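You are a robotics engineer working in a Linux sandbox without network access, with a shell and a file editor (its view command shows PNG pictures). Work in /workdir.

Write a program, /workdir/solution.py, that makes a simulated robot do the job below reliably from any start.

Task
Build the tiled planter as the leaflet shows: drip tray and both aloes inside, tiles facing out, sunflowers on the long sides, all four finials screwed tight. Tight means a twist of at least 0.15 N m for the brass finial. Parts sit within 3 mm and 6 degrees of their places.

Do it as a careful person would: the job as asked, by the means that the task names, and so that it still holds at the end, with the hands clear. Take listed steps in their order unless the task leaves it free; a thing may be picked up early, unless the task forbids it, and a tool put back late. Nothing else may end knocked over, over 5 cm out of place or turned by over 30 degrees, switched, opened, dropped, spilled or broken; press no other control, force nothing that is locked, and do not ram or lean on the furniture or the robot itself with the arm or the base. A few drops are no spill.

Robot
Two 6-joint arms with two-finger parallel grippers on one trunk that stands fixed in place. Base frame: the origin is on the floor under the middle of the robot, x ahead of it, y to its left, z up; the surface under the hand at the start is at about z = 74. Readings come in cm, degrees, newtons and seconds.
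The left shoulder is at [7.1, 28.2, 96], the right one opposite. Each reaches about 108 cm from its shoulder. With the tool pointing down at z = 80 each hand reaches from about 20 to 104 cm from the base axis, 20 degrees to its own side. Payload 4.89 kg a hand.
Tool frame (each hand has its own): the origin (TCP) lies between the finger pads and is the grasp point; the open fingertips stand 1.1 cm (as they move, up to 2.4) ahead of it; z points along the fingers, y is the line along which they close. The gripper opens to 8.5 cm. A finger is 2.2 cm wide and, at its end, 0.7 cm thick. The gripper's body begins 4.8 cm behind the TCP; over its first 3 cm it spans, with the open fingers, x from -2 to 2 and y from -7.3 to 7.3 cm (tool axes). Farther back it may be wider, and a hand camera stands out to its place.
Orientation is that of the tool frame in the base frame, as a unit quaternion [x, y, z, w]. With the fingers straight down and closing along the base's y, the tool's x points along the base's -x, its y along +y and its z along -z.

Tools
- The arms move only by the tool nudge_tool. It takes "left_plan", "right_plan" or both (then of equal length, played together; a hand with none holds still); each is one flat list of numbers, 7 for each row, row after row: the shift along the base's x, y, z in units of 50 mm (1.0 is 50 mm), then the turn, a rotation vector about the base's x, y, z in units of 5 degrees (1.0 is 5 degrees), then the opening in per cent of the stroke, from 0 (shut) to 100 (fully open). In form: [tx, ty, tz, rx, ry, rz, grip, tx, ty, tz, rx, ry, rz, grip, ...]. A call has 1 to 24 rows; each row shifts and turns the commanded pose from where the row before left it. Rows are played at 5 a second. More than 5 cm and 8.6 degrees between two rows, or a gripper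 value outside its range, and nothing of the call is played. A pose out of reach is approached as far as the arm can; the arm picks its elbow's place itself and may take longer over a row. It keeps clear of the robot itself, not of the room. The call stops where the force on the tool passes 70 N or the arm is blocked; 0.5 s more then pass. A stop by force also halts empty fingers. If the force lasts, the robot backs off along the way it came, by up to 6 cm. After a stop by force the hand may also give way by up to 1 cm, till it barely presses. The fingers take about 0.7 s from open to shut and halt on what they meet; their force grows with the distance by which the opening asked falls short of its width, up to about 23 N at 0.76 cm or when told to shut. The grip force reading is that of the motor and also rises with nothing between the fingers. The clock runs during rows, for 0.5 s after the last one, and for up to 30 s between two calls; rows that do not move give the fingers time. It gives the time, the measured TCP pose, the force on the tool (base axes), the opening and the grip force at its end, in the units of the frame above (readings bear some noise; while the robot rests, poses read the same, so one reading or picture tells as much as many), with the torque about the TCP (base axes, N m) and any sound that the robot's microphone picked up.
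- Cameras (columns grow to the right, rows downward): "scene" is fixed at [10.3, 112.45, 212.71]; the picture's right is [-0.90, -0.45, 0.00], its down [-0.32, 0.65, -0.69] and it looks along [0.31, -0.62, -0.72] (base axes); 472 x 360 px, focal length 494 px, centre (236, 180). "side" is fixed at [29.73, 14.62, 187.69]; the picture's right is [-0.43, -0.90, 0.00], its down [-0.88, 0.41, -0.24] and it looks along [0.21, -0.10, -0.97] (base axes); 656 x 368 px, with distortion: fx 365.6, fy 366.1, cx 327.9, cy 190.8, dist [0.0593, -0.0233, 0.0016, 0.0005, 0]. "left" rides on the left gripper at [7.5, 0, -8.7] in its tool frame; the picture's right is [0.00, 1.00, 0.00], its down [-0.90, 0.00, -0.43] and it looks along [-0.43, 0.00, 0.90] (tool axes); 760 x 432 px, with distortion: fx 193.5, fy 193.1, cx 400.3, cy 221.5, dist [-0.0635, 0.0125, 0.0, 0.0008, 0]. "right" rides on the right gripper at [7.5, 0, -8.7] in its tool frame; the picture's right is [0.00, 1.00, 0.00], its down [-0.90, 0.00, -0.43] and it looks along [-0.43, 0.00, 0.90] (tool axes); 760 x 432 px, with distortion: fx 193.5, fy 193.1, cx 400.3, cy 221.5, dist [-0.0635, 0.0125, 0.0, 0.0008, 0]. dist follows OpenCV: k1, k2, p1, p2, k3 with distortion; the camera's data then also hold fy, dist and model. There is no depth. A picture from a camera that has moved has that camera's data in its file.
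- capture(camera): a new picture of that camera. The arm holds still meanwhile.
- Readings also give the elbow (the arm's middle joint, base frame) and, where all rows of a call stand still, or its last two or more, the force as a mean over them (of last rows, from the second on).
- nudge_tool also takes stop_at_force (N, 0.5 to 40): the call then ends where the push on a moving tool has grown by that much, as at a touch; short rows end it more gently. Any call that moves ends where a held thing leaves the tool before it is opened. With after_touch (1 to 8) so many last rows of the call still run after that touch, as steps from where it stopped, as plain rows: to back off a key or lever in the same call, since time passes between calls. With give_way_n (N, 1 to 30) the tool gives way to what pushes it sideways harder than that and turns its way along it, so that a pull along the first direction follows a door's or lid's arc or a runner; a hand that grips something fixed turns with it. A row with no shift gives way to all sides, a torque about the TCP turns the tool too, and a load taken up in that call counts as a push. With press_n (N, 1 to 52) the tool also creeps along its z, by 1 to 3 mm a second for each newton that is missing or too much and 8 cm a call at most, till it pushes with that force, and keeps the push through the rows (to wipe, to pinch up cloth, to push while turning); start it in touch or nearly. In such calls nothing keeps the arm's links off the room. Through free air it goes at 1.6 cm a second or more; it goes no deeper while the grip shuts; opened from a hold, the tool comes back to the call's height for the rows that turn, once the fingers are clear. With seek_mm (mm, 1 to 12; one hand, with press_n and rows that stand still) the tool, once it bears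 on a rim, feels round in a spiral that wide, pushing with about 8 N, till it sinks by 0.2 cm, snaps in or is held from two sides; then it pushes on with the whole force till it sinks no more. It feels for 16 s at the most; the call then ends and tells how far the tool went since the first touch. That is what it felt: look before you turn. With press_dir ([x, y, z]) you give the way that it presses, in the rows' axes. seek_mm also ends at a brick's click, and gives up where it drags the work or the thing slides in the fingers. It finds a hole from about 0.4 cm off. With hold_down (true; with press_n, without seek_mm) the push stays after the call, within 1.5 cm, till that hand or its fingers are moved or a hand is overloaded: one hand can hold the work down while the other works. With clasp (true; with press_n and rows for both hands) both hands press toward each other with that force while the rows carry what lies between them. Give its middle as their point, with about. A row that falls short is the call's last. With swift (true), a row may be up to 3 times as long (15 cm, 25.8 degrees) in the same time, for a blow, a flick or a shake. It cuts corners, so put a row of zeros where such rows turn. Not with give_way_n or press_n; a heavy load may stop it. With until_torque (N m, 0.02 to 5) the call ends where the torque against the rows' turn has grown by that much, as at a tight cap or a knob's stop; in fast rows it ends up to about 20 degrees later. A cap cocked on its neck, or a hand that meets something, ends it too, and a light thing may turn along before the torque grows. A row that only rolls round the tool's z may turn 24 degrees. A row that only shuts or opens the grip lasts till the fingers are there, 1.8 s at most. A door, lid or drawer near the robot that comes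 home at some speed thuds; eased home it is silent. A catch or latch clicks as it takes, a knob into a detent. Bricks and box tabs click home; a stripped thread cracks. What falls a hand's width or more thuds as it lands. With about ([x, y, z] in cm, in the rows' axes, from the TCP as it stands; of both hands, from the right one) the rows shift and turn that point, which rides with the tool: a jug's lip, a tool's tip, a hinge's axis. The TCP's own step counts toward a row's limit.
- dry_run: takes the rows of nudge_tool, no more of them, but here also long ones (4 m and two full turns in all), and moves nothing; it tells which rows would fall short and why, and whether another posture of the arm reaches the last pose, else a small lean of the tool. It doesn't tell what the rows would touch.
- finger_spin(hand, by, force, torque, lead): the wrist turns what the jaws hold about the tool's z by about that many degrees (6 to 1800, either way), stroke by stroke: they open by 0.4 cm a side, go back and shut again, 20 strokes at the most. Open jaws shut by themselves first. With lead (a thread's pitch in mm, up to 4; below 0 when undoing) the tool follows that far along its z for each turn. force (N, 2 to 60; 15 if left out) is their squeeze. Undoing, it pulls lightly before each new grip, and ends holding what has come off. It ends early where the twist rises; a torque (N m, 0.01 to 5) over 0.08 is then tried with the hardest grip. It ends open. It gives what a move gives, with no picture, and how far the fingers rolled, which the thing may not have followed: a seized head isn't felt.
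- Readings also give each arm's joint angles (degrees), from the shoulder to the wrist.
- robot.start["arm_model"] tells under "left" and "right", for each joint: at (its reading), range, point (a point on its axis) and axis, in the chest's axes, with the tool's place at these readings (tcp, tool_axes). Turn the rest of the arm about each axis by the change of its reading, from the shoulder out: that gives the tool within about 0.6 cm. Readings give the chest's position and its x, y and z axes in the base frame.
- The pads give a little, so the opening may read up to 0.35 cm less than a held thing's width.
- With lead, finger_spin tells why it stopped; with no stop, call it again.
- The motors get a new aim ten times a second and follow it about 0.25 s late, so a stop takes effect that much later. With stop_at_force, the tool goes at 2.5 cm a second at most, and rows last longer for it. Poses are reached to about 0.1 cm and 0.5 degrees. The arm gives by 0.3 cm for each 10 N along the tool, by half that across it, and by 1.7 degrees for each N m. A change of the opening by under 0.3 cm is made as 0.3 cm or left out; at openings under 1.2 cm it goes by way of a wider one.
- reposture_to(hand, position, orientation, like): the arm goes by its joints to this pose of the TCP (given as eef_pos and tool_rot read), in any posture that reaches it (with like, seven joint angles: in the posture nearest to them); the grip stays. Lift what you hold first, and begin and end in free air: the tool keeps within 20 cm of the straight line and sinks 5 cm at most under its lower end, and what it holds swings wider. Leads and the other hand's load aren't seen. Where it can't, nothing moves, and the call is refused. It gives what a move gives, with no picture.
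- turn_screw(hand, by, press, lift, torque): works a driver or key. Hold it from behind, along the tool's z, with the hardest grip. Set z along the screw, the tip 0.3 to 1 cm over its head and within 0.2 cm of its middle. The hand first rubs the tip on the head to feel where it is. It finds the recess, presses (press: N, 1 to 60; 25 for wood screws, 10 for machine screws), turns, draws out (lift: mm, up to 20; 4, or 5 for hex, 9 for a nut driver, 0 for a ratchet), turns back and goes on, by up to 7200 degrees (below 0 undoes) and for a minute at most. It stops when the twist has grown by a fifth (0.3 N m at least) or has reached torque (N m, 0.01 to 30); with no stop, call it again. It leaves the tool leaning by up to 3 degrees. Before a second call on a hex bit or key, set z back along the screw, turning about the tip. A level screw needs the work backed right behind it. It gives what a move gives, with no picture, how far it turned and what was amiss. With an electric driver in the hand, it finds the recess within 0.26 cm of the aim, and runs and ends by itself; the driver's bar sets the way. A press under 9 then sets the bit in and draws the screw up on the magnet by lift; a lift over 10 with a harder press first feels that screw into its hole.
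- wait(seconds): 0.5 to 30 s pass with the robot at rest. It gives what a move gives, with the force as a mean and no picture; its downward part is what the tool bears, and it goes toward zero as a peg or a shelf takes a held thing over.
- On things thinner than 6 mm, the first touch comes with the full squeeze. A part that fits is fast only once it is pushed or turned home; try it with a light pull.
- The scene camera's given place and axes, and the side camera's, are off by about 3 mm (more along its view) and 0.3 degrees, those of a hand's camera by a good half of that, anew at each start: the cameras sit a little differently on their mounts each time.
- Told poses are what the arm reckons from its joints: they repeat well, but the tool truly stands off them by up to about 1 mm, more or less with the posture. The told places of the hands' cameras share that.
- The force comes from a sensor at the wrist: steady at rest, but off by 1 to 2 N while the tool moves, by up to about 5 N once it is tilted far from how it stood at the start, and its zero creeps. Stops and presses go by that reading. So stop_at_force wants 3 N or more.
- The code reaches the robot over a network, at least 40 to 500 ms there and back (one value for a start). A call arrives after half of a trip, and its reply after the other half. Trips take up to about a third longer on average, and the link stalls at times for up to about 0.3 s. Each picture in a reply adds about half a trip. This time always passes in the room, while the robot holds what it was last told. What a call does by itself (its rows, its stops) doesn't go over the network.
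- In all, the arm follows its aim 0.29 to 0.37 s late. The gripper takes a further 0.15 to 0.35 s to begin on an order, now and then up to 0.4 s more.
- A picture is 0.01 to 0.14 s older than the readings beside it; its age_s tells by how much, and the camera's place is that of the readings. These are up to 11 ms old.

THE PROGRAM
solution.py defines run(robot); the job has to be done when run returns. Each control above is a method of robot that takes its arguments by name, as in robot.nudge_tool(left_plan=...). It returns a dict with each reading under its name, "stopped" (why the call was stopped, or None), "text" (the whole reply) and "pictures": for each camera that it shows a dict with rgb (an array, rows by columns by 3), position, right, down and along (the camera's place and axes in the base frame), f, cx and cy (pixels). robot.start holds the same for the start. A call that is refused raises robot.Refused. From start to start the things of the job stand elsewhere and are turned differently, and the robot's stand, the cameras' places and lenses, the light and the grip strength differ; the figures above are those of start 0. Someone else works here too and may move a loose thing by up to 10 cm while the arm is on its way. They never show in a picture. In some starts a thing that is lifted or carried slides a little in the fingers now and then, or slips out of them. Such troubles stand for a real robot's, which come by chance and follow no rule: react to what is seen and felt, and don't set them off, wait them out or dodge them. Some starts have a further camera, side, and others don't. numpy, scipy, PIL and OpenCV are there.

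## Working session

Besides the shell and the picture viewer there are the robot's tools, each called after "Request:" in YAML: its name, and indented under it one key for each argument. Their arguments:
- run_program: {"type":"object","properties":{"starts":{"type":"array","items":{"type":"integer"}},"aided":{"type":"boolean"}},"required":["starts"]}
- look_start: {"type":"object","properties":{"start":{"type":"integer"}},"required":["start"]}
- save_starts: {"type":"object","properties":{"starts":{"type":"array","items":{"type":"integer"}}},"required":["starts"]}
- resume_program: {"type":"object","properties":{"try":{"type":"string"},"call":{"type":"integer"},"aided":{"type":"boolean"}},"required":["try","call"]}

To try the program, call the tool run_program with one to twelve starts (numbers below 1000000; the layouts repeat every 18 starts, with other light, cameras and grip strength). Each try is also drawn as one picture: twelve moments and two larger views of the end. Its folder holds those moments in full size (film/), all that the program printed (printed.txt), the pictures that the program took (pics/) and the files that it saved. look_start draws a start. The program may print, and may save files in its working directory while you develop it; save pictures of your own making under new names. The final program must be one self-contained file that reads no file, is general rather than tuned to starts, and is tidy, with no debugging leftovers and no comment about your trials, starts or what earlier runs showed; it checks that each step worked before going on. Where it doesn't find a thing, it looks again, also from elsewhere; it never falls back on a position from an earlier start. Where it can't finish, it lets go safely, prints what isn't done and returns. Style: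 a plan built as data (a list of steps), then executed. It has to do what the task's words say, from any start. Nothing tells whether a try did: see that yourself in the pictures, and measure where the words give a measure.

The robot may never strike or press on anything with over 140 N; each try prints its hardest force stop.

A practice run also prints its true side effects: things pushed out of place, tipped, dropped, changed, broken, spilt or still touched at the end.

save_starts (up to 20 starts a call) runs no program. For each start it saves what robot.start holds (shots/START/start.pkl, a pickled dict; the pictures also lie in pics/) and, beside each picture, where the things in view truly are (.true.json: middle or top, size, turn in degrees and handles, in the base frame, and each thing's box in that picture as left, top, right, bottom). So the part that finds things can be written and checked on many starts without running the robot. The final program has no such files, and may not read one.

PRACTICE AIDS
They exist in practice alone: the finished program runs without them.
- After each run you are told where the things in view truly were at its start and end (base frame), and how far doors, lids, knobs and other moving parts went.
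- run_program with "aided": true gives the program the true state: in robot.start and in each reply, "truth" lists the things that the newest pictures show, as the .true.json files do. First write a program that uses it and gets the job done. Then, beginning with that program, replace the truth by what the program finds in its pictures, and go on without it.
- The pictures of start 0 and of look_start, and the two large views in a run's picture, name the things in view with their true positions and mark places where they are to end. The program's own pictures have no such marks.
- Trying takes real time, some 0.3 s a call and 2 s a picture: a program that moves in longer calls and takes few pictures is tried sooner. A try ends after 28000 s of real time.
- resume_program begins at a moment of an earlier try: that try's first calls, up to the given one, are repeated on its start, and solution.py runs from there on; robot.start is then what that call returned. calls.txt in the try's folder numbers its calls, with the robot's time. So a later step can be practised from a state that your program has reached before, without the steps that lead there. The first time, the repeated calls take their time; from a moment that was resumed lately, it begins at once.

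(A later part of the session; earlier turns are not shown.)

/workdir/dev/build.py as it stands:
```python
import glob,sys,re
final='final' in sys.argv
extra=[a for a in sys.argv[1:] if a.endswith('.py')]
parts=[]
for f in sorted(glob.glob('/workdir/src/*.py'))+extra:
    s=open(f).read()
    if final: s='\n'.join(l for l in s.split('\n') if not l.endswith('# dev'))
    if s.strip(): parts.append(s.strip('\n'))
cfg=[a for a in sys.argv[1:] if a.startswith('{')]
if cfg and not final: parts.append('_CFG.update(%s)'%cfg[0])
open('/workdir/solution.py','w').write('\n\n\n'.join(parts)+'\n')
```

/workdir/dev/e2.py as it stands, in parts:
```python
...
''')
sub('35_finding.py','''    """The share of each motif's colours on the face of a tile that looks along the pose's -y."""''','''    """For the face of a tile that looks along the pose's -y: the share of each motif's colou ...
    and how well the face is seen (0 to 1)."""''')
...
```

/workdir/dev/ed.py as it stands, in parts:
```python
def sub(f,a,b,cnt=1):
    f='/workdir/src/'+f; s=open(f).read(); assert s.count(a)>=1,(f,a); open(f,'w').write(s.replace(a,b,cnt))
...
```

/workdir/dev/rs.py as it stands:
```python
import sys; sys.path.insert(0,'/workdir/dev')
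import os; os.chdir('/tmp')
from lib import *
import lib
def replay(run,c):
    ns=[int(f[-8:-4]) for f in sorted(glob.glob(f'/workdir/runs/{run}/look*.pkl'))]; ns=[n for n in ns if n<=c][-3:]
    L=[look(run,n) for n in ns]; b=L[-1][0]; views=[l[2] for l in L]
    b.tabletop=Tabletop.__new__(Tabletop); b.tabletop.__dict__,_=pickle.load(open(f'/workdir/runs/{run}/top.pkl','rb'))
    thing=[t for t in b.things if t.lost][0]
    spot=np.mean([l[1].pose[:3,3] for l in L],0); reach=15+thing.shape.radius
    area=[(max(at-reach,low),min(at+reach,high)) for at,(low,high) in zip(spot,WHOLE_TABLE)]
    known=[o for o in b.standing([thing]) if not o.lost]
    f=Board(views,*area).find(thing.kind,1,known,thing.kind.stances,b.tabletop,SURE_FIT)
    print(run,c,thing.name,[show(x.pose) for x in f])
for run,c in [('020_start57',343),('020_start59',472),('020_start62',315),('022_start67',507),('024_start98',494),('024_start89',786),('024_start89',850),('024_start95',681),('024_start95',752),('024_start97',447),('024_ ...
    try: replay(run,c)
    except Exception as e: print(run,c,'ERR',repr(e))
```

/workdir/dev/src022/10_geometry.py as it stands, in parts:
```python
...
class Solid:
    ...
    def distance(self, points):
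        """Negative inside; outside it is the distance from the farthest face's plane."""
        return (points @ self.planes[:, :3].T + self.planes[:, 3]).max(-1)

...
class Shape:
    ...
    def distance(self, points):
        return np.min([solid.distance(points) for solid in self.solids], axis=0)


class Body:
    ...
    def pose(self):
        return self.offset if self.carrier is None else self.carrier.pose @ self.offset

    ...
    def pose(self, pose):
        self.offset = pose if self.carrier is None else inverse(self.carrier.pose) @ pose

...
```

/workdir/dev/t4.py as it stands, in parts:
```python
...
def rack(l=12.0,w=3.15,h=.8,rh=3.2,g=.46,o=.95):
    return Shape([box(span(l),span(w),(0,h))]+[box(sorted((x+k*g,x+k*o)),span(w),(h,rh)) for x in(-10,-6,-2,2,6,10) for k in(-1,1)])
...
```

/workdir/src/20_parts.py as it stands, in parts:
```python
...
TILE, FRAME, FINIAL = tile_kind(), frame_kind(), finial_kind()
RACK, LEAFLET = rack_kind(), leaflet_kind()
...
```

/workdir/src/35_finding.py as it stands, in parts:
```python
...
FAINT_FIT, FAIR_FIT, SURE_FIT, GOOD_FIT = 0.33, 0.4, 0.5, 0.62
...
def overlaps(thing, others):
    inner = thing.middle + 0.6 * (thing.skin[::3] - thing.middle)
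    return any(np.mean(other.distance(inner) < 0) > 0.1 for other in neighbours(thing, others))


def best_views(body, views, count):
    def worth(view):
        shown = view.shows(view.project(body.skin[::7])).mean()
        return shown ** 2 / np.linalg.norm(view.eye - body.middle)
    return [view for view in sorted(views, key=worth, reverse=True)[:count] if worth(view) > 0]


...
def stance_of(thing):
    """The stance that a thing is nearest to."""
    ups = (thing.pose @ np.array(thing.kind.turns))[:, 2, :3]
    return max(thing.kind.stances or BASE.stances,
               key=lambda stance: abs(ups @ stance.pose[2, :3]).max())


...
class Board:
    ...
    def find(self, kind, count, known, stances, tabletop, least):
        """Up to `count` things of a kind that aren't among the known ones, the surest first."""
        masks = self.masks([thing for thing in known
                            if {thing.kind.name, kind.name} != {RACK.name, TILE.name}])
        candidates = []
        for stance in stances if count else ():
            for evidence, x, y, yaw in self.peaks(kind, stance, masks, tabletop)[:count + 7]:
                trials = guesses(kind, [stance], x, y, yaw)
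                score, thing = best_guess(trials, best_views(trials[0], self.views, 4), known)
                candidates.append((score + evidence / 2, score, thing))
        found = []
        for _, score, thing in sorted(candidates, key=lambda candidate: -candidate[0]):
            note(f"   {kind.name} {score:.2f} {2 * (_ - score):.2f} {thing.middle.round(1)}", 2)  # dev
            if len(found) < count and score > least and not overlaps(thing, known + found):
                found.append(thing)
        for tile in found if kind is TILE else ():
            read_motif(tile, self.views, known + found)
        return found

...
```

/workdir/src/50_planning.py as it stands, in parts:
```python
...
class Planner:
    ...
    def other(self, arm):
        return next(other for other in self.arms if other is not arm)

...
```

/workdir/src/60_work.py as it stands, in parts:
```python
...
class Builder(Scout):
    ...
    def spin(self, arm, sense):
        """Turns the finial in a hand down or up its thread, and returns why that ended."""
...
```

```bash
cd /workdir/dev; export OMP_NUM_THREADS=1 OPENBLAS_NUM_THREADS=1; python3 - <<'E'
from ed import *
sub('35_finding.py','''def best_views(body, views, count):''','''def off_rack(thing, others):
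    """Whether a thing is a tile that stands on its edge elsewhere than in a known rack."""
    return thing.kind is TILE and stance_of(thing) is TILE.stances[0] and any(
        other.kind is RACK and other.distance(thing.pose[None, :3, 3])[0] > 1 for other in others)


def best_views(body, views, count):''')
sub('35_finding.py','''            if len(found) < count and score > least and not overlaps(thing, known + found):
''','''            sure = score > (GOOD_FIT if off_rack(thing, known) else least)
            if len(found) < count and sure and not overlaps(thing, known + found):
''')
E
cd ..; grep -n "def distance" -A12 src/10_geometry.py | head -50; python3 dev/rs.py
```

```text
55:def distances(pose, other):
56-    """The distance and the angle between two poses."""
57-    change = inverse(pose) @ other
58-    return np.linalg.norm(change[:3, 3]), np.linalg.norm(rotation_vector(change))
59-
60-
61-def raised(pose, height):
62-    return shift(z=height) @ pose
63-
64-
65-def level_with(pose, other):
66-    return raised(pose, other[2, 3] - pose[2, 3])
67-
--
130:    def distance(self, points):
131-        """Negative inside; outside it is the distance from the farthest face's plane."""
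132-        return (points @ self.planes[:, :3].T + self.planes[:, 3]).max(-1)
133-
134-    def crossed(self, points, eye, slack):
135-        """Whether the solid, shrunk by `slack`, lies between each point and the eye."""
136-        here = points @ self.planes[:, :3].T + self.planes[:, 3] + slack
137-        there = self.planes[:, :3] @ eye + self.planes[:, 3] + slack
138-        with np.errstate(divide="ignore", invalid="ignore"):
139-            at = here / (here - there)
140-        enter = np.where(here > 0, np.where(there > 0, 2.0, at), 0.0).max(1)
141-        leave = np.where(there > 0, np.where(here > 0, -1.0, at), 1.0).min(1)
142-        return enter < leave
--
225:    def distance(self, points):
226-        return np.min([solid.distance(points) for solid in self.solids], axis=0)
227-
228-
229-class Body:
230-    """A shape at a pose. With a `carrier` (anything with a pose) it rides on that."""
231-
232-    def __init__(self, shape, pose, carrier=None):
233-        self.shape, self.offset, self.carrier = shape, pose, carrier
234-
235-    @property
236-    def pose(self):
237-        return self.offset if self.carrier is None else self.carrier.pose @ self.offset
--
264:    def distance(self, points):
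265-        return self.shape.distance(apply(inverse(self.pose), points))
266-
267-
020_start57 343 sunflower tile ['[88.5, 23.12, 74.8][0.0, 0.0, -82.1]']
020_start59 472 daisy tile ['[70.93, 11.63, 74.8][-0.0, -0.0, -92.1]']
020_start62 315 sunflower tile ['[82.55, 14.44, 74.8][-0.0, -0.0, -91.8]']
022_start67 507 daisy tile ['[71.44, 13.55, 74.8][-0.0, -0.0, -90.4]']
024_start98 494 sunflower tile ['[82.39, 14.07, 74.8][-0.0, -0.0, -91.2]']
024_start89 786 sunflower tile []
024_start89 850 sunflower tile []
024_start95 681 sunflower tile ['[67.68, 3.34, 74.34][-75.4, -58.7, 58.7]']
024_start95 752 sunflower tile ['[67.32, 3.44, 74.34][-74.2, -61.0, 61.0]']
024_start97 447 sunflower tile []
024_start97 494 sunflower tile []
024_start97 545 tile []
```

```bash
cd /workdir; python3 dev/build.py final && python3 dev/lint.py; python3 dev/build.py; tail -3 solution.py
```

```text
unused [('run', 2253)]
2262 lines; >100: 0 >104:
            print(f"Not done: '{step.name}' and the {len(PLAN) - number - 1} steps after it.")
            return
    print("The planter is built.")
```

Request:
run_program:
  starts: [99,100,101,102,103,104,105,106,107,108,109,110]
  aided: false

```text
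start 99: the program ran to its end; ended at 2123 s after 733 calls; force stops 0; side effects: none; picture: runs/025_start99/film.png
truly, at the start (base frame, cm): planter base middle [67.7, -3.5, 80.1], turned -88.0 degrees; grooved post middle [65.7, 31.9, 78.1], turned -124.0 degrees; grooved post middle [87.0, 22.3, 78.1], turned -175.0 degrees; grooved post middle [79.0, 8.2, 78.1], turned -53.0 degrees; grooved post middle [56.1, 1.3, 78.1], turned -22.0 degrees; grooved post middle [72.0, 32.1, 78.1], turned -178.0 degrees; grooved post middle [47.5, 13.7, 78.1], turned -19.0 degrees; sunflower tile middle [57.4, 16.1, 78.6], turned -68.0 degrees; sunflower tile middle [64.8, 19.2, 78.6], turned -68.0 degrees; sunflower tile middle [68.5, 20.7, 78.6], turned -68.0 degrees; sunflower tile middle [75.9, 23.7, 78.6], turned -68.0 degrees; daisy tile middle [61.1, 17.7, 78.6], turned -68.0 degrees; daisy tile middle [72.2, 22.2, 78.6], turned -68.0 degrees; zinc drip tray middle [68.1, -21.8, 75.7], turned 6.0 degrees; potted aloe middle [48.8, 5.3, 80.4], turned 150.0 degrees; potted aloe middle [55.5, -34.0, 80.4], turned -151.0 degrees
truly, at the end (base frame, cm): planter base middle [67.6, -3.4, 80.1], turned -88.0 degrees; grooved post middle [62.7, 5.6, 79.9], turned -86.0 degrees; grooved post middle [72.2, -3.2, 79.9], turned -178.0 degrees; grooved post middle [63.3, -12.8, 79.9], turned -88.0 degrees; grooved post middle [72.5, -12.5, 79.9], turned -87.0 degrees; grooved post middle [71.8, 5.9, 79.9], turned -178.0 degrees; grooved post middle [63.0, -3.6, 79.9], turned 3.0 degrees; sunflower tile middle [72.3, -7.8, 80.1], turned 92.0 degrees; sunflower tile middle [72.0, 1.4, 80.1], turned 92.0 degrees; sunflower tile middle [63.1, -8.3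, 80.1], turned -88.0 degrees; sunflower tile middle [62.8, 1.0, 80.1], turned -88.0 degrees; daisy tile middle [68.0, -12.7, 80.1], turned 3.0 degrees; daisy tile middle [67.2, 5.8, 80.1], turned -178.0 degrees; zinc drip tray middle [67.6, -3.4, 77.5], turned -88.0 degrees; potted aloe middle [67.8, -8.1, 82.6], turned -148.0 degrees; potted aloe middle [67.5, 1.2, 82.6], turned 1.0 degrees
The planter is built.

start 100: the program ran to its end; ended at 2137 s after 624 calls; force stops 0; side effects: none; picture: runs/025_start100/film.png
truly, at the start (base frame, cm): planter base middle [76.2, 3.5, 80.1], turned 11.0 degrees; grooved post middle [62.8, 42.5, 78.1], turned -125.0 degrees; grooved post middle [75.7, 41.5, 78.1], turned -140.0 degrees; grooved post middle [80.1, 30.4, 78.1], turned 3.0 degrees; grooved post middle [87.3, 38.4, 78.1], turned 85.0 degrees; grooved post middle [87.0, 29.5, 78.1], turned 86.0 degrees; grooved post middle [86.4, 45.4, 78.1], turned 86.0 degrees; sunflower tile middle [65.2, 22.9, 78.6], turned -95.0 degrees; sunflower tile middle [73.2, 22.1, 78.6], turned -95.0 degrees; sunflower tile middle [77.2, 21.7, 78.6], turned -95.0 degrees; sunflower tile middle [85.1, 21.0, 78.6], turned -95.0 degrees; daisy tile middle [69.2, 22.5, 78.6], turned -95.0 degrees; daisy tile middle [81.2, 21.3, 78.6], turned -95.0 degrees; zinc drip tray middle [73.1, -22.2, 75.7], turned -86.0 degrees; potted aloe middle [55.8, 7.8, 80.4], turned -17.0 degrees; potted aloe middle [60.7, -21.0, 80.4], turned 81.0 degrees
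truly, at the end (base frame, cm): planter base middle [74.7, 6.4, 80.1], turned 11.0 degrees; grooved post middle [82.8, 12.7, 79.9], turned -167.0 degrees; grooved post middle [73.9, 10.9, 79.9], turned -169.0 degrees; grooved post middle [66.6, 0.2, 79.9], turned 10.0 degrees; grooved post middle [75.6, 1.9, 79.9], turned 101.0 degrees; grooved post middle [64.8, 9.2, 79.9], turned 100.0 degrees; grooved post middle [84.6, 3.6, 79.9], turned 101.0 degrees; sunflower tile middle [69.5, 10.0, 80.1], turned -169.0 degrees; sunflower tile middle [71.0, 1.0, 80.1], turned 11.0 degrees; sunflower tile middle [80.1, 2.8, 80.1], turned 11.0 degrees; sunflower tile middle [78.4, 11.7, 80.1], turned -169.0 degrees; daisy tile middle [65.7, 4.6, 80.1], turned -79.0 degrees; daisy tile middle [83.8, 8.0, 80.1], turned 101.0 degrees; zinc drip tray middle [74.7, 6.3, 77.5], turned 11.0 degrees; potted aloe middle [70.2, 5.5, 82.6], turned 85.0 degrees; potted aloe middle [79.2, 7.3, 82.6], turned 107.0 degrees
The planter is built.

start 101: the program ran to its end; ended at 2510 s after 882 calls; force stops 0; side effects: none; picture: runs/025_start101/film.png
truly, at the start (base frame, cm): planter base middle [80.4, -5.0, 80.1], turned 95.0 degrees; grooved post middle [57.7, 31.1, 78.1], turned -65.0 degrees; grooved post middle [88.4, 24.6, 78.1], turned -60.0 degrees; grooved post middle [77.5, 40.4, 78.1], turned 10.0 degrees; grooved post middle [81.0, 26.0, 78.1], turned -129.0 degrees; grooved post middle [57.6, 7.4, 78.1], turned 85.0 degrees; grooved post middle [78.4, 35.6, 78.1], turned -171.0 degrees; sunflower tile middle [56.2, 17.3, 78.6], turned -88.0 degrees; sunflower tile middle [64.2, 17.6, 78.6], turned -88.0 degrees; sunflower tile middle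 [68.2, 17.8, 78.6], turned -88.0 degrees; sunflower tile middle [76.2, 18.1, 78.6], turned -88.0 degrees; daisy tile middle [60.2, 17.4, 78.6], turned -88.0 degrees; daisy tile middle [72.2, 17.9, 78.6], turned -88.0 degrees; zinc drip tray middle [67.1, -29.7, 75.7], turned -87.0 degrees; potted aloe middle [64.2, -46.4, 80.4], turned -38.0 degrees; potted aloe middle [55.1, -23.8, 80.4], turned 141.0 degrees
truly, at the end (base frame, cm): planter base middle [74.0, -2.2, 80.1], turned 64.0 degrees; grooved post middle [69.8, -0.2, 79.9], turned -115.0 degrees; grooved post middle [78.1, -4.1, 79.9], turned -115.0 degrees; grooved post middle [73.8, 8.1, 79.9], turned -27.0 degrees; grooved post middle [65.9, -8.5, 79.9], turned -111.0 degrees; grooved post middle [74.2, -12.5, 79.9], turned 59.0 degrees; grooved post middle [82.1, 4.1, 79.9], turned -116.0 degrees; sunflower tile middle [71.8, 3.9, 80.1], turned -115.0 degrees; sunflower tile middle [76.2, -8.3, 80.1], turned 66.0 degrees; sunflower tile middle [80.1, 0.0, 80.1], turned 64.0 degrees; sunflower tile middle [67.9, -4.3, 80.1], turned -116.0 degrees; daisy tile middle [77.9, 6.1, 80.1], turned 155.0 degrees; daisy tile middle [70.1, -10.4, 80.1], turned -26.0 degrees; zinc drip tray middle [74.0, -2.2, 77.5], turned -116.0 degrees; potted aloe middle [76.1, 2.0, 82.6], turned 86.0 degrees; potted aloe middle [72.1, -6.4, 82.6], turned 74.0 degrees
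fit aloe 1 of 2: the aloe is not to be seen in its place
fit aloe 1 of 2: the aloe was not found again
fit aloe 1 of 2: the aloe does not sit right
fit daisy tile 2 of 2: the daisy tile slipped out of the fingers
The planter is built.

start 102: the program ran to its end; ended at 2238 s after 756 calls; force stops 0; side effects: none; picture: runs/025_start102/film.png
truly, at the start (base frame, cm): planter base middle [76.6, 3.0, 80.1], turned -93.0 degrees; grooved post middle [73.9, 32.4, 78.1], turned 87.0 degrees; grooved post middle [65.6, 40.8, 78.1], turned 83.0 degrees; grooved post middle [63.9, 47.2, 78.1], turned -16.0 degrees; grooved post middle [57.5, 31.4, 78.1], turned 110.0 degrees; grooved post middle [62.6, 8.3, 78.1], turned 180.0 degrees; grooved post middle [60.5, 24.8, 78.1], turned 155.0 degrees; sunflower tile middle [67.0, 24.3, 78.6], turned -92.0 degrees; sunflower tile middle [75.0, 24.0, 78.6], turned -92.0 degrees; sunflower tile middle [79.0, 23.9, 78.6], turned -92.0 degrees; sunflower tile middle [87.0, 23.6, 78.6], turned -92.0 degrees; daisy tile middle [71.0, 24.2, 78.6], turned -92.0 degrees; daisy tile middle [83.0, 23.8, 78.6], turned -92.0 degrees; zinc drip tray middle [72.6, -22.6, 75.7], turned -113.0 degrees; potted aloe middle [59.9, -19.2, 80.4], turned -48.0 degrees; potted aloe middle [61.4, -28.5, 80.4], turned -25.0 degrees
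truly, at the end (base frame, cm): planter base middle [76.5, 4.6, 80.1], turned -103.0 degrees; grooved post middle [80.9, 3.6, 79.9], turned 77.0 degrees; grooved post middle [83.0, 12.6, 79.9], turned 78.0 degrees; grooved post middle [74.0, 14.6, 79.9], turned -13.0 degrees; grooved post middle [72.0, 5.5, 79.9], turned 77.0 degrees; grooved post middle [79.0, -5.4, 79.9], turned 170.0 degrees; grooved post middle [70.0, -3.4, 79.9], turned 166.0 degrees; sunflower tile middle [72.9, 9.9, 80.1], turned -103.0 degrees; sunflower tile middle [71.0, 1.1, 80.1], turned -102.0 degrees; sunflower tile middle [79.9, -0.8, 80.1], turned 78.0 degrees; sunflower tile middle [81.9, 8.1, 80.1], turned 77.0 degrees; daisy tile middle [74.5, -4.4, 80.1], turned -12.0 degrees; daisy tile middle [78.5, 13.6, 80.1], turned 167.0 degrees; zinc drip tray middle [76.5, 4.6, 77.5], turned -103.0 degrees; potted aloe middle [75.6, 0.0, 82.6], turned 30.0 degrees; potted aloe middle [77.5, 9.1, 82.6], turned 112.0 degrees
The planter is built.

start 103: the program ran to its end; ended at 2318 s after 777 calls; force stops 0; side effects: none; picture: runs/025_start103/film.png
truly, at the start (base frame, cm): planter base middle [75.3, -9.3, 80.1], turned -82.0 degrees; grooved post middle [51.3, 26.7, 78.1], turned -125.0 degrees; grooved post middle [81.1, 25.4, 78.1], turned -12.0 degrees; grooved post middle [77.8, 6.2, 78.1], turned 23.0 degrees; grooved post middle [64.2, 21.9, 78.1], turned 21.0 degrees; grooved post middle [56.1, 34.4, 78.1], turned 138.0 degrees; grooved post middle [50.3, 11.5, 78.1], turned 71.0 degrees; sunflower tile middle [55.5, 13.5, 78.6], turned -90.0 degrees; sunflower tile middle [63.5, 13.5, 78.6], turned -90.0 degrees; sunflower tile middle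 [67.5, 13.5, 78.6], turned -90.0 degrees; sunflower tile middle [75.5, 13.5, 78.6], turned -90.0 degrees; daisy tile middle [59.5, 13.5, 78.6], turned -90.0 degrees; daisy tile middle [71.5, 13.5, 78.6], turned -90.0 degrees; zinc drip tray middle [60.3, -38.5, 75.7], turned -102.0 degrees; potted aloe middle [48.8, -19.5, 80.4], turned 145.0 degrees; potted aloe middle [62.2, -16.3, 80.4], turned 173.0 degrees
truly, at the end (base frame, cm): planter base middle [66.2, -4.9, 80.1], turned -42.0 degrees; grooved post middle [63.1, -8.3, 79.9], turned -132.0 degrees; grooved post middle [62.5, 4.7, 79.9], turned -43.0 degrees; grooved post middle [69.9, -14.4, 79.9], turned 48.0 degrees; grooved post middle [69.2, -1.5, 79.9], turned -42.0 degrees; grooved post middle [56.3, -2.1, 79.9], turned 48.0 degrees; grooved post middle [76.0, -7.7, 79.9], turned 47.0 degrees; sunflower tile middle [59.7, -5.2, 80.1], turned -42.0 degrees; sunflower tile middle [66.5, -11.4, 80.1], turned -42.0 degrees; sunflower tile middle [65.9, 1.7, 80.1], turned 137.0 degrees; sunflower tile middle [72.6, -4.7, 80.1], turned 137.0 degrees; daisy tile middle [73.0, -11.1, 80.1], turned 47.0 degrees; daisy tile middle [59.4, 1.3, 80.1], turned -133.0 degrees; zinc drip tray middle [66.3, -4.9, 77.5], turned -43.0 degrees; potted aloe middle [62.8, -1.8, 82.6], turned -154.0 degrees; potted aloe middle [69.6, -8.0, 82.6], turned 11.0 degrees
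The planter is built.

start 104: the program ran to its end; ended at 2044 s after 659 calls; force stops 0; side effects: none; picture: runs/025_start104/film.png
truly, at the start (base frame, cm): planter base middle [78.0, -12.4, 80.1], turned -104.0 degrees; grooved post middle [59.7, -1.2, 78.1], turned -159.0 degrees; grooved post middle [60.6, 26.8, 78.1], turned -168.0 degrees; grooved post middle [88.8, 4.8, 78.1], turned 145.0 degrees; grooved post middle [65.3, 18.7, 78.1], turned 36.0 degrees; grooved post middle [65.3, 34.6, 78.1], turned -35.0 degrees; grooved post middle [89.0, 14.9, 78.1], turned 2.0 degrees; sunflower tile middle [60.3, 6.4, 78.6], turned -91.0 degrees; sunflower tile middle [68.3, 6.2, 78.6], turned -91.0 degrees; sunflower tile middle [72.3, 6.2, 78.6], turned -91.0 degrees; sunflower tile middle [80.3, 6.0, 78.6], turned -91.0 degrees; daisy tile middle [64.3, 6.3, 78.6], turned -91.0 degrees; daisy tile middle [76.3, 6.1, 78.6], turned -91.0 degrees; zinc drip tray middle [65.0, -43.0, 75.7], turned -91.0 degrees; potted aloe middle [59.1, -17.4, 80.4], turned 63.0 degrees; potted aloe middle [56.2, -33.0, 80.4], turned -85.0 degrees
truly, at the end (base frame, cm): planter base middle [67.3, -12.3, 80.1], turned -133.0 degrees; grooved post middle [64.3, -22.2, 79.9], turned 137.0 degrees; grooved post middle [70.5, -15.5, 79.9], turned 137.0 degrees; grooved post middle [70.2, -2.5, 79.9], turned 136.0 degrees; grooved post middle [57.6, -15.9, 79.9], turned 47.0 degrees; grooved post middle [64.0, -9.2, 79.9], turned -44.0 degrees; grooved post middle [76.9, -8.8, 79.9], turned -43.0 degrees; sunflower tile middle [67.4, -18.7, 80.1], turned 47.0 degrees; sunflower tile middle [60.8, -12.4, 80.1], turned -134.0 degrees; sunflower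 tile middle [73.8, -12.2, 80.1], turned 46.0 degrees; sunflower tile middle [67.1, -5.9, 80.1], turned -133.0 degrees; daisy tile middle [60.9, -19.0, 80.1], turned -43.0 degrees; daisy tile middle [73.5, -5.6, 80.1], turned 137.0 degrees; zinc drip tray middle [67.2, -12.4, 77.5], turned -134.0 degrees; potted aloe middle [70.4, -9.0, 82.6], turned 65.0 degrees; potted aloe middle [64.1, -15.7, 82.6], turned -68.0 degrees
The planter is built.

start 105: the program ran to its end; ended at 2107 s after 730 calls; force stops 0; side effects: none; picture: runs/025_start105/film.png
truly, at the start (base frame, cm): planter base middle [65.7, -6.0, 80.1], turned -2.0 degrees; grooved post middle [63.3, 5.2, 78.1], turned 170.0 degrees; grooved post middle [57.5, 39.7, 78.1], turned -74.0 degrees; grooved post middle [73.2, 7.7, 78.1], turned -71.0 degrees; grooved post middle [45.8, 0.0, 78.1], turned -16.0 degrees; grooved post middle [60.4, 32.6, 78.1], turned 0.0 degrees; grooved post middle [55.4, 30.6, 78.1], turned -58.0 degrees; sunflower tile middle [50.2, 22.7, 78.6], turned -100.0 degrees; sunflower tile middle [58.1, 21.2, 78.6], turned -100.0 degrees; sunflower tile middle [62.0, 20.5, 78.6], turned -100.0 degrees; sunflower tile middle [69.9, 19.1, 78.6], turned -100.0 degrees; daisy tile middle [54.1, 22.0, 78.6], turned -100.0 degrees; daisy tile middle [65.9, 19.8, 78.6], turned -100.0 degrees; zinc drip tray middle [60.1, -29.0, 75.7], turned -86.0 degrees; potted aloe middle [43.0, -12.6, 80.4], turned -71.0 degrees; potted aloe middle [46.1, -36.2, 80.4], turned 39.0 degrees
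truly, at the end (base frame, cm): planter base middle [65.7, -6.0, 80.1], turned -2.0 degrees; grooved post middle [74.6, -10.9, 79.9], turned 180.0 degrees; grooved post middle [56.3, -10.1, 79.9], turned -91.0 degrees; grooved post middle [75.0, -1.8, 79.9], turned -94.0 degrees; grooved post middle [65.8, -1.5, 79.9], turned -93.0 degrees; grooved post middle [65.4, -10.6, 79.9], turned -2.0 degrees; grooved post middle [56.6, -1.1, 79.9], turned -92.0 degrees; sunflower tile middle [60.9, -10.4, 80.1], turned -3.0 degrees; sunflower tile middle [70.0, -10.7, 80.1], turned -2.0 degrees; sunflower tile middle [61.2, -1.2, 80.1], turned 177.0 degrees; sunflower tile middle [70.4, -1.7, 80.1], turned 178.0 degrees; daisy tile middle [56.5, -5.6, 80.1], turned -92.0 degrees; daisy tile middle [74.8, -6.4, 80.1], turned 88.0 degrees; zinc drip tray middle [65.7, -5.9, 77.5], turned -2.0 degrees; potted aloe middle [70.2, -6.1, 82.6], turned -144.0 degrees; potted aloe middle [61.1, -5.8, 82.6], turned 171.0 degrees
fit post 3 of 6: the post slipped out of the fingers
The planter is built.

start 106: the program ran to its end; ended at 2126 s after 719 calls; force stops 0; side effects: none; picture: runs/025_start106/film.png
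truly, at the start (base frame, cm): planter base middle [65.8, 3.5, 80.1], turned 58.0 degrees; grooved post middle [65.1, 45.3, 78.1], turned 167.0 degrees; grooved post middle [83.7, 37.3, 78.1], turned 124.0 degrees; grooved post middle [76.4, 44.9, 78.1], turned -35.0 degrees; grooved post middle [50.2, 38.5, 78.1], turned -24.0 degrees; grooved post middle [75.4, 39.4, 78.1], turned -105.0 degrees; grooved post middle [44.0, 13.9, 78.1], turned 99.0 degrees; sunflower tile middle [50.7, 27.9, 78.6], turned -99.0 degrees; sunflower tile middle [58.6, 26.7, 78.6], turned -99.0 degrees; sunflower tile middle [62.6, 26.1, 78.6], turned -99.0 degrees; sunflower tile middle [70.5, 24.9, 78.6], turned -99.0 degrees; daisy tile middle [54.7, 27.3, 78.6], turned -99.0 degrees; daisy tile middle [66.6, 25.5, 78.6], turned -99.0 degrees; zinc drip tray middle [55.7, -23.0, 75.7], turned -87.0 degrees; potted aloe middle [53.3, -39.9, 80.4], turned 54.0 degrees; potted aloe middle [45.9, -1.6, 80.4], turned 176.0 degrees
truly, at the end (base frame, cm): planter base middle [65.4, 3.7, 80.1], turned 59.0 degrees; grooved post middle [61.4, 6.1, 79.9], turned 148.0 degrees; grooved post middle [69.3, 1.3, 79.9], turned 57.0 degrees; grooved post middle [66.3, 13.9, 79.9], turned -120.0 degrees; grooved post middle [56.6, -1.8, 79.9], turned -32.0 degrees; grooved post middle [74.1, 9.1, 79.9], turned 149.0 degrees; grooved post middle [64.5, -6.6, 79.9], turned 58.0 degrees; sunflower tile middle [63.9, 10.1, 80.1], turned -122.0 degrees; sunflower tile middle [59.1, 2.2, 80.1], turned -122.0 degrees; sunflower tile middle [66.9, -2.6, 80.1], turned 58.0 degrees; sunflower tile middle [71.6, 5.1, 80.1], turned 58.0 degrees; daisy tile middle [70.3, 11.4, 80.1], turned 148.0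 degrees; daisy tile middle [60.6, -4.3, 80.1], turned -31.0 degrees; zinc drip tray middle [65.4, 3.7, 77.5], turned -121.0 degrees; potted aloe middle [67.8, 7.5, 82.6], turned 171.0 degrees; potted aloe middle [63.0, -0.2, 82.6], turned 175.0 degrees
The planter is built.

start 107: the program ran to its end; ended at 2123 s after 694 calls; force stops 0; side effects: none; picture: runs/025_start107/film.png
truly, at the start (base frame, cm): planter base middle [73.3, -6.0, 80.1], turned -6.0 degrees; grooved post middle [70.1, 39.9, 78.1], turned 133.0 degrees; grooved post middle [92.3, 32.0, 78.1], turned 143.0 degrees; grooved post middle [83.8, 7.6, 78.1], turned 125.0 degrees; grooved post middle [65.3, 34.1, 78.1], turned -75.0 degrees; grooved post middle [74.9, 44.9, 78.1], turned 140.0 degrees; grooved post middle [90.6, 21.8, 78.1], turned -1.0 degrees; sunflower tile middle [61.3, 26.8, 78.6], turned -97.0 degrees; sunflower tile middle [69.2, 25.8, 78.6], turned -97.0 degrees; sunflower tile middle [73.2, 25.4, 78.6], turned -97.0 degrees; sunflower tile middle [81.1, 24.4, 78.6], turned -97.0 degrees; daisy tile middle [65.2, 26.3, 78.6], turned -97.0 degrees; daisy tile middle [77.1, 24.9, 78.6], turned -97.0 degrees; zinc drip tray middle [68.7, -27.4, 75.7], turned -88.0 degrees; potted aloe middle [56.5, -20.1, 80.4], turned -52.0 degrees; potted aloe middle [64.2, -42.6, 80.4], turned -97.0 degrees
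truly, at the end (base frame, cm): planter base middle [65.8, -7.5, 80.1], turned 4.0 degrees; grooved post middle [75.3, -11.5, 79.9], turned 93.0 degrees; grooved post middle [57.0, -12.6, 79.9], turned -176.0 degrees; grooved post middle [74.7, -2.3, 79.9], turned -175.0 degrees; grooved post middle [65.5, -2.8, 79.9], turned 4.0 degrees; grooved post middle [66.2, -12.0, 79.9], turned 94.0 degrees; grooved post middle [56.3, -3.5, 79.9], turned 4.0 degrees; sunflower tile middle [61.0, -3.1, 80.1], turned -176.0 degrees; sunflower tile middle [70.7, -11.8, 80.1], turned 3.0 degrees; sunflower tile middle [70.2, -2.6, 80.1], turned -176.0 degrees; sunflower tile middle [61.6, -12.3, 80.1], turned 4.0 degrees; daisy tile middle [56.7, -8.0, 80.1], turned -86.0 degrees; daisy tile middle [75.0, -7.0, 80.1], turned 93.0 degrees; zinc drip tray middle [65.7, -7.4, 77.5], turned 4.0 degrees; potted aloe middle [70.5, -7.1, 82.6], turned 25.0 degrees; potted aloe middle [61.3, -7.7, 82.6], turned 14.0 degrees
The planter is built.

start 108: the program ran to its end; ended at 2060 s after 636 calls; force stops 0; side effects: none; picture: runs/025_start108/film.png
truly, at the start (base frame, cm): planter base middle [68.5, -3.0, 80.1], turned -90.0 degrees; grooved post middle [69.4, 32.1, 78.1], turned 118.0 degrees; grooved post middle [57.1, 29.1, 78.1], turned 50.0 degrees; grooved post middle [82.3, 28.1, 78.1], turned -57.0 degrees; grooved post middle [56.0, 37.3, 78.1], turned -89.0 degrees; grooved post middle [48.8, 29.6, 78.1], turned 71.0 degrees; grooved post middle [72.6, 27.1, 78.1], turned 154.0 degrees; sunflower tile middle [55.0, 16.9, 78.6], turned -84.0 degrees; sunflower tile middle [63.0, 17.7, 78.6], turned -84.0 degrees; sunflower tile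 middle [67.0, 18.1, 78.6], turned -84.0 degrees; sunflower tile middle [74.9, 19.0, 78.6], turned -84.0 degrees; daisy tile middle [59.0, 17.3, 78.6], turned -84.0 degrees; daisy tile middle [70.9, 18.6, 78.6], turned -84.0 degrees; zinc drip tray middle [62.7, -29.3, 75.7], turned -88.0 degrees; potted aloe middle [51.7, -31.4, 80.4], turned -41.0 degrees; potted aloe middle [53.4, -13.0, 80.4], turned 91.0 degrees
truly, at the end (base frame, cm): planter base middle [68.4, -3.1, 80.1], turned -91.0 degrees; grooved post middle [63.8, -3.0, 79.9], turned 89.0 degrees; grooved post middle [63.7, -12.1, 79.9], turned 90.0 degrees; grooved post middle [73.0, -3.1, 79.9], turned -88.0 degrees; grooved post middle [64.0, 6.1, 79.9], turned -91.0 degrees; grooved post middle [73.1, 6.0, 79.9], turned 90.0 degrees; grooved post middle [72.9, -12.3, 79.9], turned 176.0 degrees; sunflower tile middle [63.8, 1.5, 80.1], turned -91.0 degrees; sunflower tile middle [63.8, -7.6, 80.1], turned -90.0 degrees; sunflower tile middle [73.0, -7.6, 80.1], turned 90.0 degrees; sunflower tile middle [73.0, 1.5, 80.1], turned 89.0 degrees; daisy tile middle [68.6, 6.1, 80.1], turned 180.0 degrees; daisy tile middle [68.3, -12.2, 80.1], turned -1.0 degrees; zinc drip tray middle [68.4, -3.2, 77.5], turned -91.0 degrees; potted aloe middle [68.4, 1.5, 82.6], turned 108.0 degrees; potted aloe middle [68.5, -7.7, 82.6], turned 120.0 degrees
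The planter is built.

start 109: the program ran to its end; ended at 2179 s after 691 calls; force stops 0; side effects: none; picture: runs/025_start109/film.png
truly, at the start (base frame, cm): planter base middle [80.1, -2.9, 80.1], turned 2.0 degrees; grooved post middle [86.8, 33.9, 78.1], turned -10.0 degrees; grooved post middle [77.8, 39.4, 78.1], turned 77.0 degrees; grooved post middle [73.9, 46.5, 78.1], turned 167.0 degrees; grooved post middle [86.6, 12.0, 78.1], turned 31.0 degrees; grooved post middle [70.6, 28.9, 78.1], turned -72.0 degrees; grooved post middle [89.7, 23.3, 78.1], turned -130.0 degrees; sunflower tile middle [59.7, 13.5, 78.6], turned -70.0 degrees; sunflower tile middle [67.2, 16.3, 78.6], turned -70.0 degrees; sunflower tile middle [71.0, 17.7, 78.6], turned -70.0 degrees; sunflower tile middle [78.5, 20.4, 78.6], turned -70.0 degrees; daisy tile middle [63.5, 14.9, 78.6], turned -70.0 degrees; daisy tile middle [74.7, 19.1, 78.6], turned -70.0 degrees; zinc drip tray middle [80.2, -20.6, 75.7], turned -117.0 degrees; potted aloe middle [60.8, -20.6, 80.4], turned 157.0 degrees; potted aloe middle [58.4, -32.0, 80.4], turned -101.0 degrees
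truly, at the end (base frame, cm): planter base middle [75.7, -0.2, 80.1], turned 60.0 degrees; grooved post middle [79.7, -2.5, 79.9], turned -29.0 degrees; grooved post middle [71.8, 2.1, 79.9], turned 61.0 degrees; grooved post middle [76.2, 10.1, 79.9], turned 151.0 degrees; grooved post middle [67.1, -5.9, 79.9], turned -31.0 degrees; grooved post middle [75.1, -10.5, 79.9], turned -120.0 degrees; grooved post middle [84.2, 5.4, 79.9], turned -121.0 degrees; sunflower tile middle [69.5, -1.8, 80.1], turned -121.0 degrees; sunflower tile middle [77.5, -6.4, 80.1], turned 60.0 degrees; sunflower tile middle [81.9, 1.5, 80.1], turned 60.0 degrees; sunflower tile middle [74.0, 6.0, 80.1], turned -120.0 degrees; daisy tile middle [71.1, -8.3, 80.1], turned -30.0 degrees; daisy tile middle [80.2, 7.8, 80.1], turned 150.0 degrees; zinc drip tray middle [75.7, -0.3, 77.5], turned -120.0 degrees; potted aloe middle [73.4, -4.1, 82.6], turned -127.0 degrees; potted aloe middle [78.0, 3.8, 82.6], turned 19.0 degrees
The planter is built.

start 110: the program ran to its end; ended at 2160 s after 736 calls; force stops 0; side effects: none; picture: runs/025_start110/film.png
truly, at the start (base frame, cm): planter base middle [85.9, 1.0, 80.1], turned -93.0 degrees; grooved post middle [62.4, 32.8, 78.1], turned -27.0 degrees; grooved post middle [82.0, 32.7, 78.1], turned -88.0 degrees; grooved post middle [84.9, 48.6, 78.1], turned 109.0 degrees; grooved post middle [79.1, 39.2, 78.1], turned 110.0 degrees; grooved post middle [73.4, 8.6, 78.1], turned 97.0 degrees; grooved post middle [90.6, 40.2, 78.1], turned -167.0 degrees; sunflower tile middle [69.9, 23.5, 78.6], turned -90.0 degrees; sunflower tile middle [77.9, 23.6, 78.6], turned -90.0 degrees; sunflower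 tile middle [81.9, 23.6, 78.6], turned -90.0 degrees; sunflower tile middle [89.9, 23.7, 78.6], turned -90.0 degrees; daisy tile middle [73.9, 23.5, 78.6], turned -90.0 degrees; daisy tile middle [85.9, 23.6, 78.6], turned -90.0 degrees; zinc drip tray middle [77.5, -23.8, 75.7], turned -90.0 degrees; potted aloe middle [70.9, -4.1, 80.4], turned 177.0 degrees; potted aloe middle [73.4, -43.0, 80.4], turned 47.0 degrees
truly, at the end (base frame, cm): planter base middle [75.3, 6.5, 80.1], turned -25.0 degrees; grooved post middle [77.2, 10.6, 79.9], turned -24.0 degrees; grooved post middle [81.7, -1.5, 79.9], turned -115.0 degrees; grooved post middle [68.9, 14.5, 79.9], turned 64.0 degrees; grooved post middle [73.4, 2.3, 79.9], turned 64.0 degrees; grooved post middle [85.6, 6.8, 79.9], turned 65.0 degrees; grooved post middle [65.0, 6.2, 79.9], turned 156.0 degrees; sunflower tile middle [73.2, 12.5, 80.1], turned 155.0 degrees; sunflower tile middle [77.5, 0.4, 80.1], turned -24.0 degrees; sunflower tile middle [81.4, 8.6, 80.1], turned 155.0 degrees; sunflower tile middle [69.2, 4.3, 80.1], turned -25.0 degrees; daisy tile middle [66.9, 10.3, 80.1], turned -115.0 degrees; daisy tile middle [83.6, 2.6, 80.1], turned 65.0 degrees; zinc drip tray middle [75.3, 6.5, 77.5], turned 155.0 degrees; potted aloe middle [79.5, 4.5, 82.6], turned 122.0 degrees; potted aloe middle [71.1, 8.4, 82.6], turned 98.0 degrees
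The planter is built.
```

```bash
cd /workdir
ls runs/025_start99 | grep -v '^look\|^step'; ls runs/025_start99/film; for s in $(seq 99 110); do echo -n "$s: "; grep -c "spin.*torque asked" runs/025_start$s/log.txt | tr '\n' ' '; grep "  spin .*torque asked" runs/025_start$s/log.txt | sed 's/.* z //' | tr '\n' ' '; grep "misfit frame" runs/025_start$s/log.txt | tail -1 | cut -d' ' -f6-14 | cut -c1-70; done; grep "  spin " runs/025_start99/log.txt | head -3
```

```text
calls.txt
film
film.png
log.txt
pics
printed.txt
solution.py
top.pkl
00_0s.png
01_40s.png
02_147s.png
03_213s.png
04_299s.png
05_468s.png
06_644s.png
07_991s.png
08_1158s.png
09_1403s.png
10_1813s.png
11_2123s.png
99: 4 13.94 14.15 13.76 13.69 misfit frame [-0.01, -0.07, 0.09][0.4, 0.0, 0.2] score [0.63,
100: 4 13.61 13.66 13.66 13.68 misfit frame [-0.09, -0.04, 0.09][-0.2, -0.1, 0.0] score [0.75,
101: 4 13.95 13.70 13.74 13.67 misfit frame [-0.03, 0.11, 0.09][0.4, 0.2, -0.2] score [0.61,
102: 4 13.82 14.09 13.75 13.77 misfit frame [0.04, 0.03, 0.15][-0.3, -0.0, 0.0] score [0.74,
103: 4 13.81 13.80 13.78 13.82 misfit frame [0.02, 0.03, 0.14][0.3, 0.2, 0.5] score [0.6,
104: 4 13.80 13.73 13.93 13.88 misfit frame [-0.01, -0.0, 0.12][0.1, -0.2, 0.2] score [0.69,
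105: 4 13.77 13.78 13.72 13.63 misfit frame [0.03, -0.05, 0.1][0.4, 0.0, -0.4] score [0.75,
106: 4 13.73 13.67 13.58 13.62 misfit frame [-0.02, 0.09, 0.13][-0.2, 0.0, -0.0] score [0.79,
107: 4 13.77 13.71 13.70 13.72 misfit frame [-0.1, 0.01, 0.13][0.5, 0.0, -0.4] score [0.6,
108: 4 13.62 13.65 13.65 13.70 misfit frame [-0.03, -0.0, 0.13][0.5, 0.2, -0.6] score [0.72,
109: 4 13.74 13.83 13.70 13.81 misfit frame [-0.05, 0.08, 0.13][0.1, 0.0, -0.3] score [0.68,
110: 4 13.72 13.76 13.62 13.79 misfit frame [-0.05, -0.09, 0.09][0.3, -0.1, -0.2] score [0.75,
[1276 c588 p128]   spin None z 14.26
[1373 c589 p128]   spin None z 14.11
[1480 c590 p128]   spin None z 13.92
```

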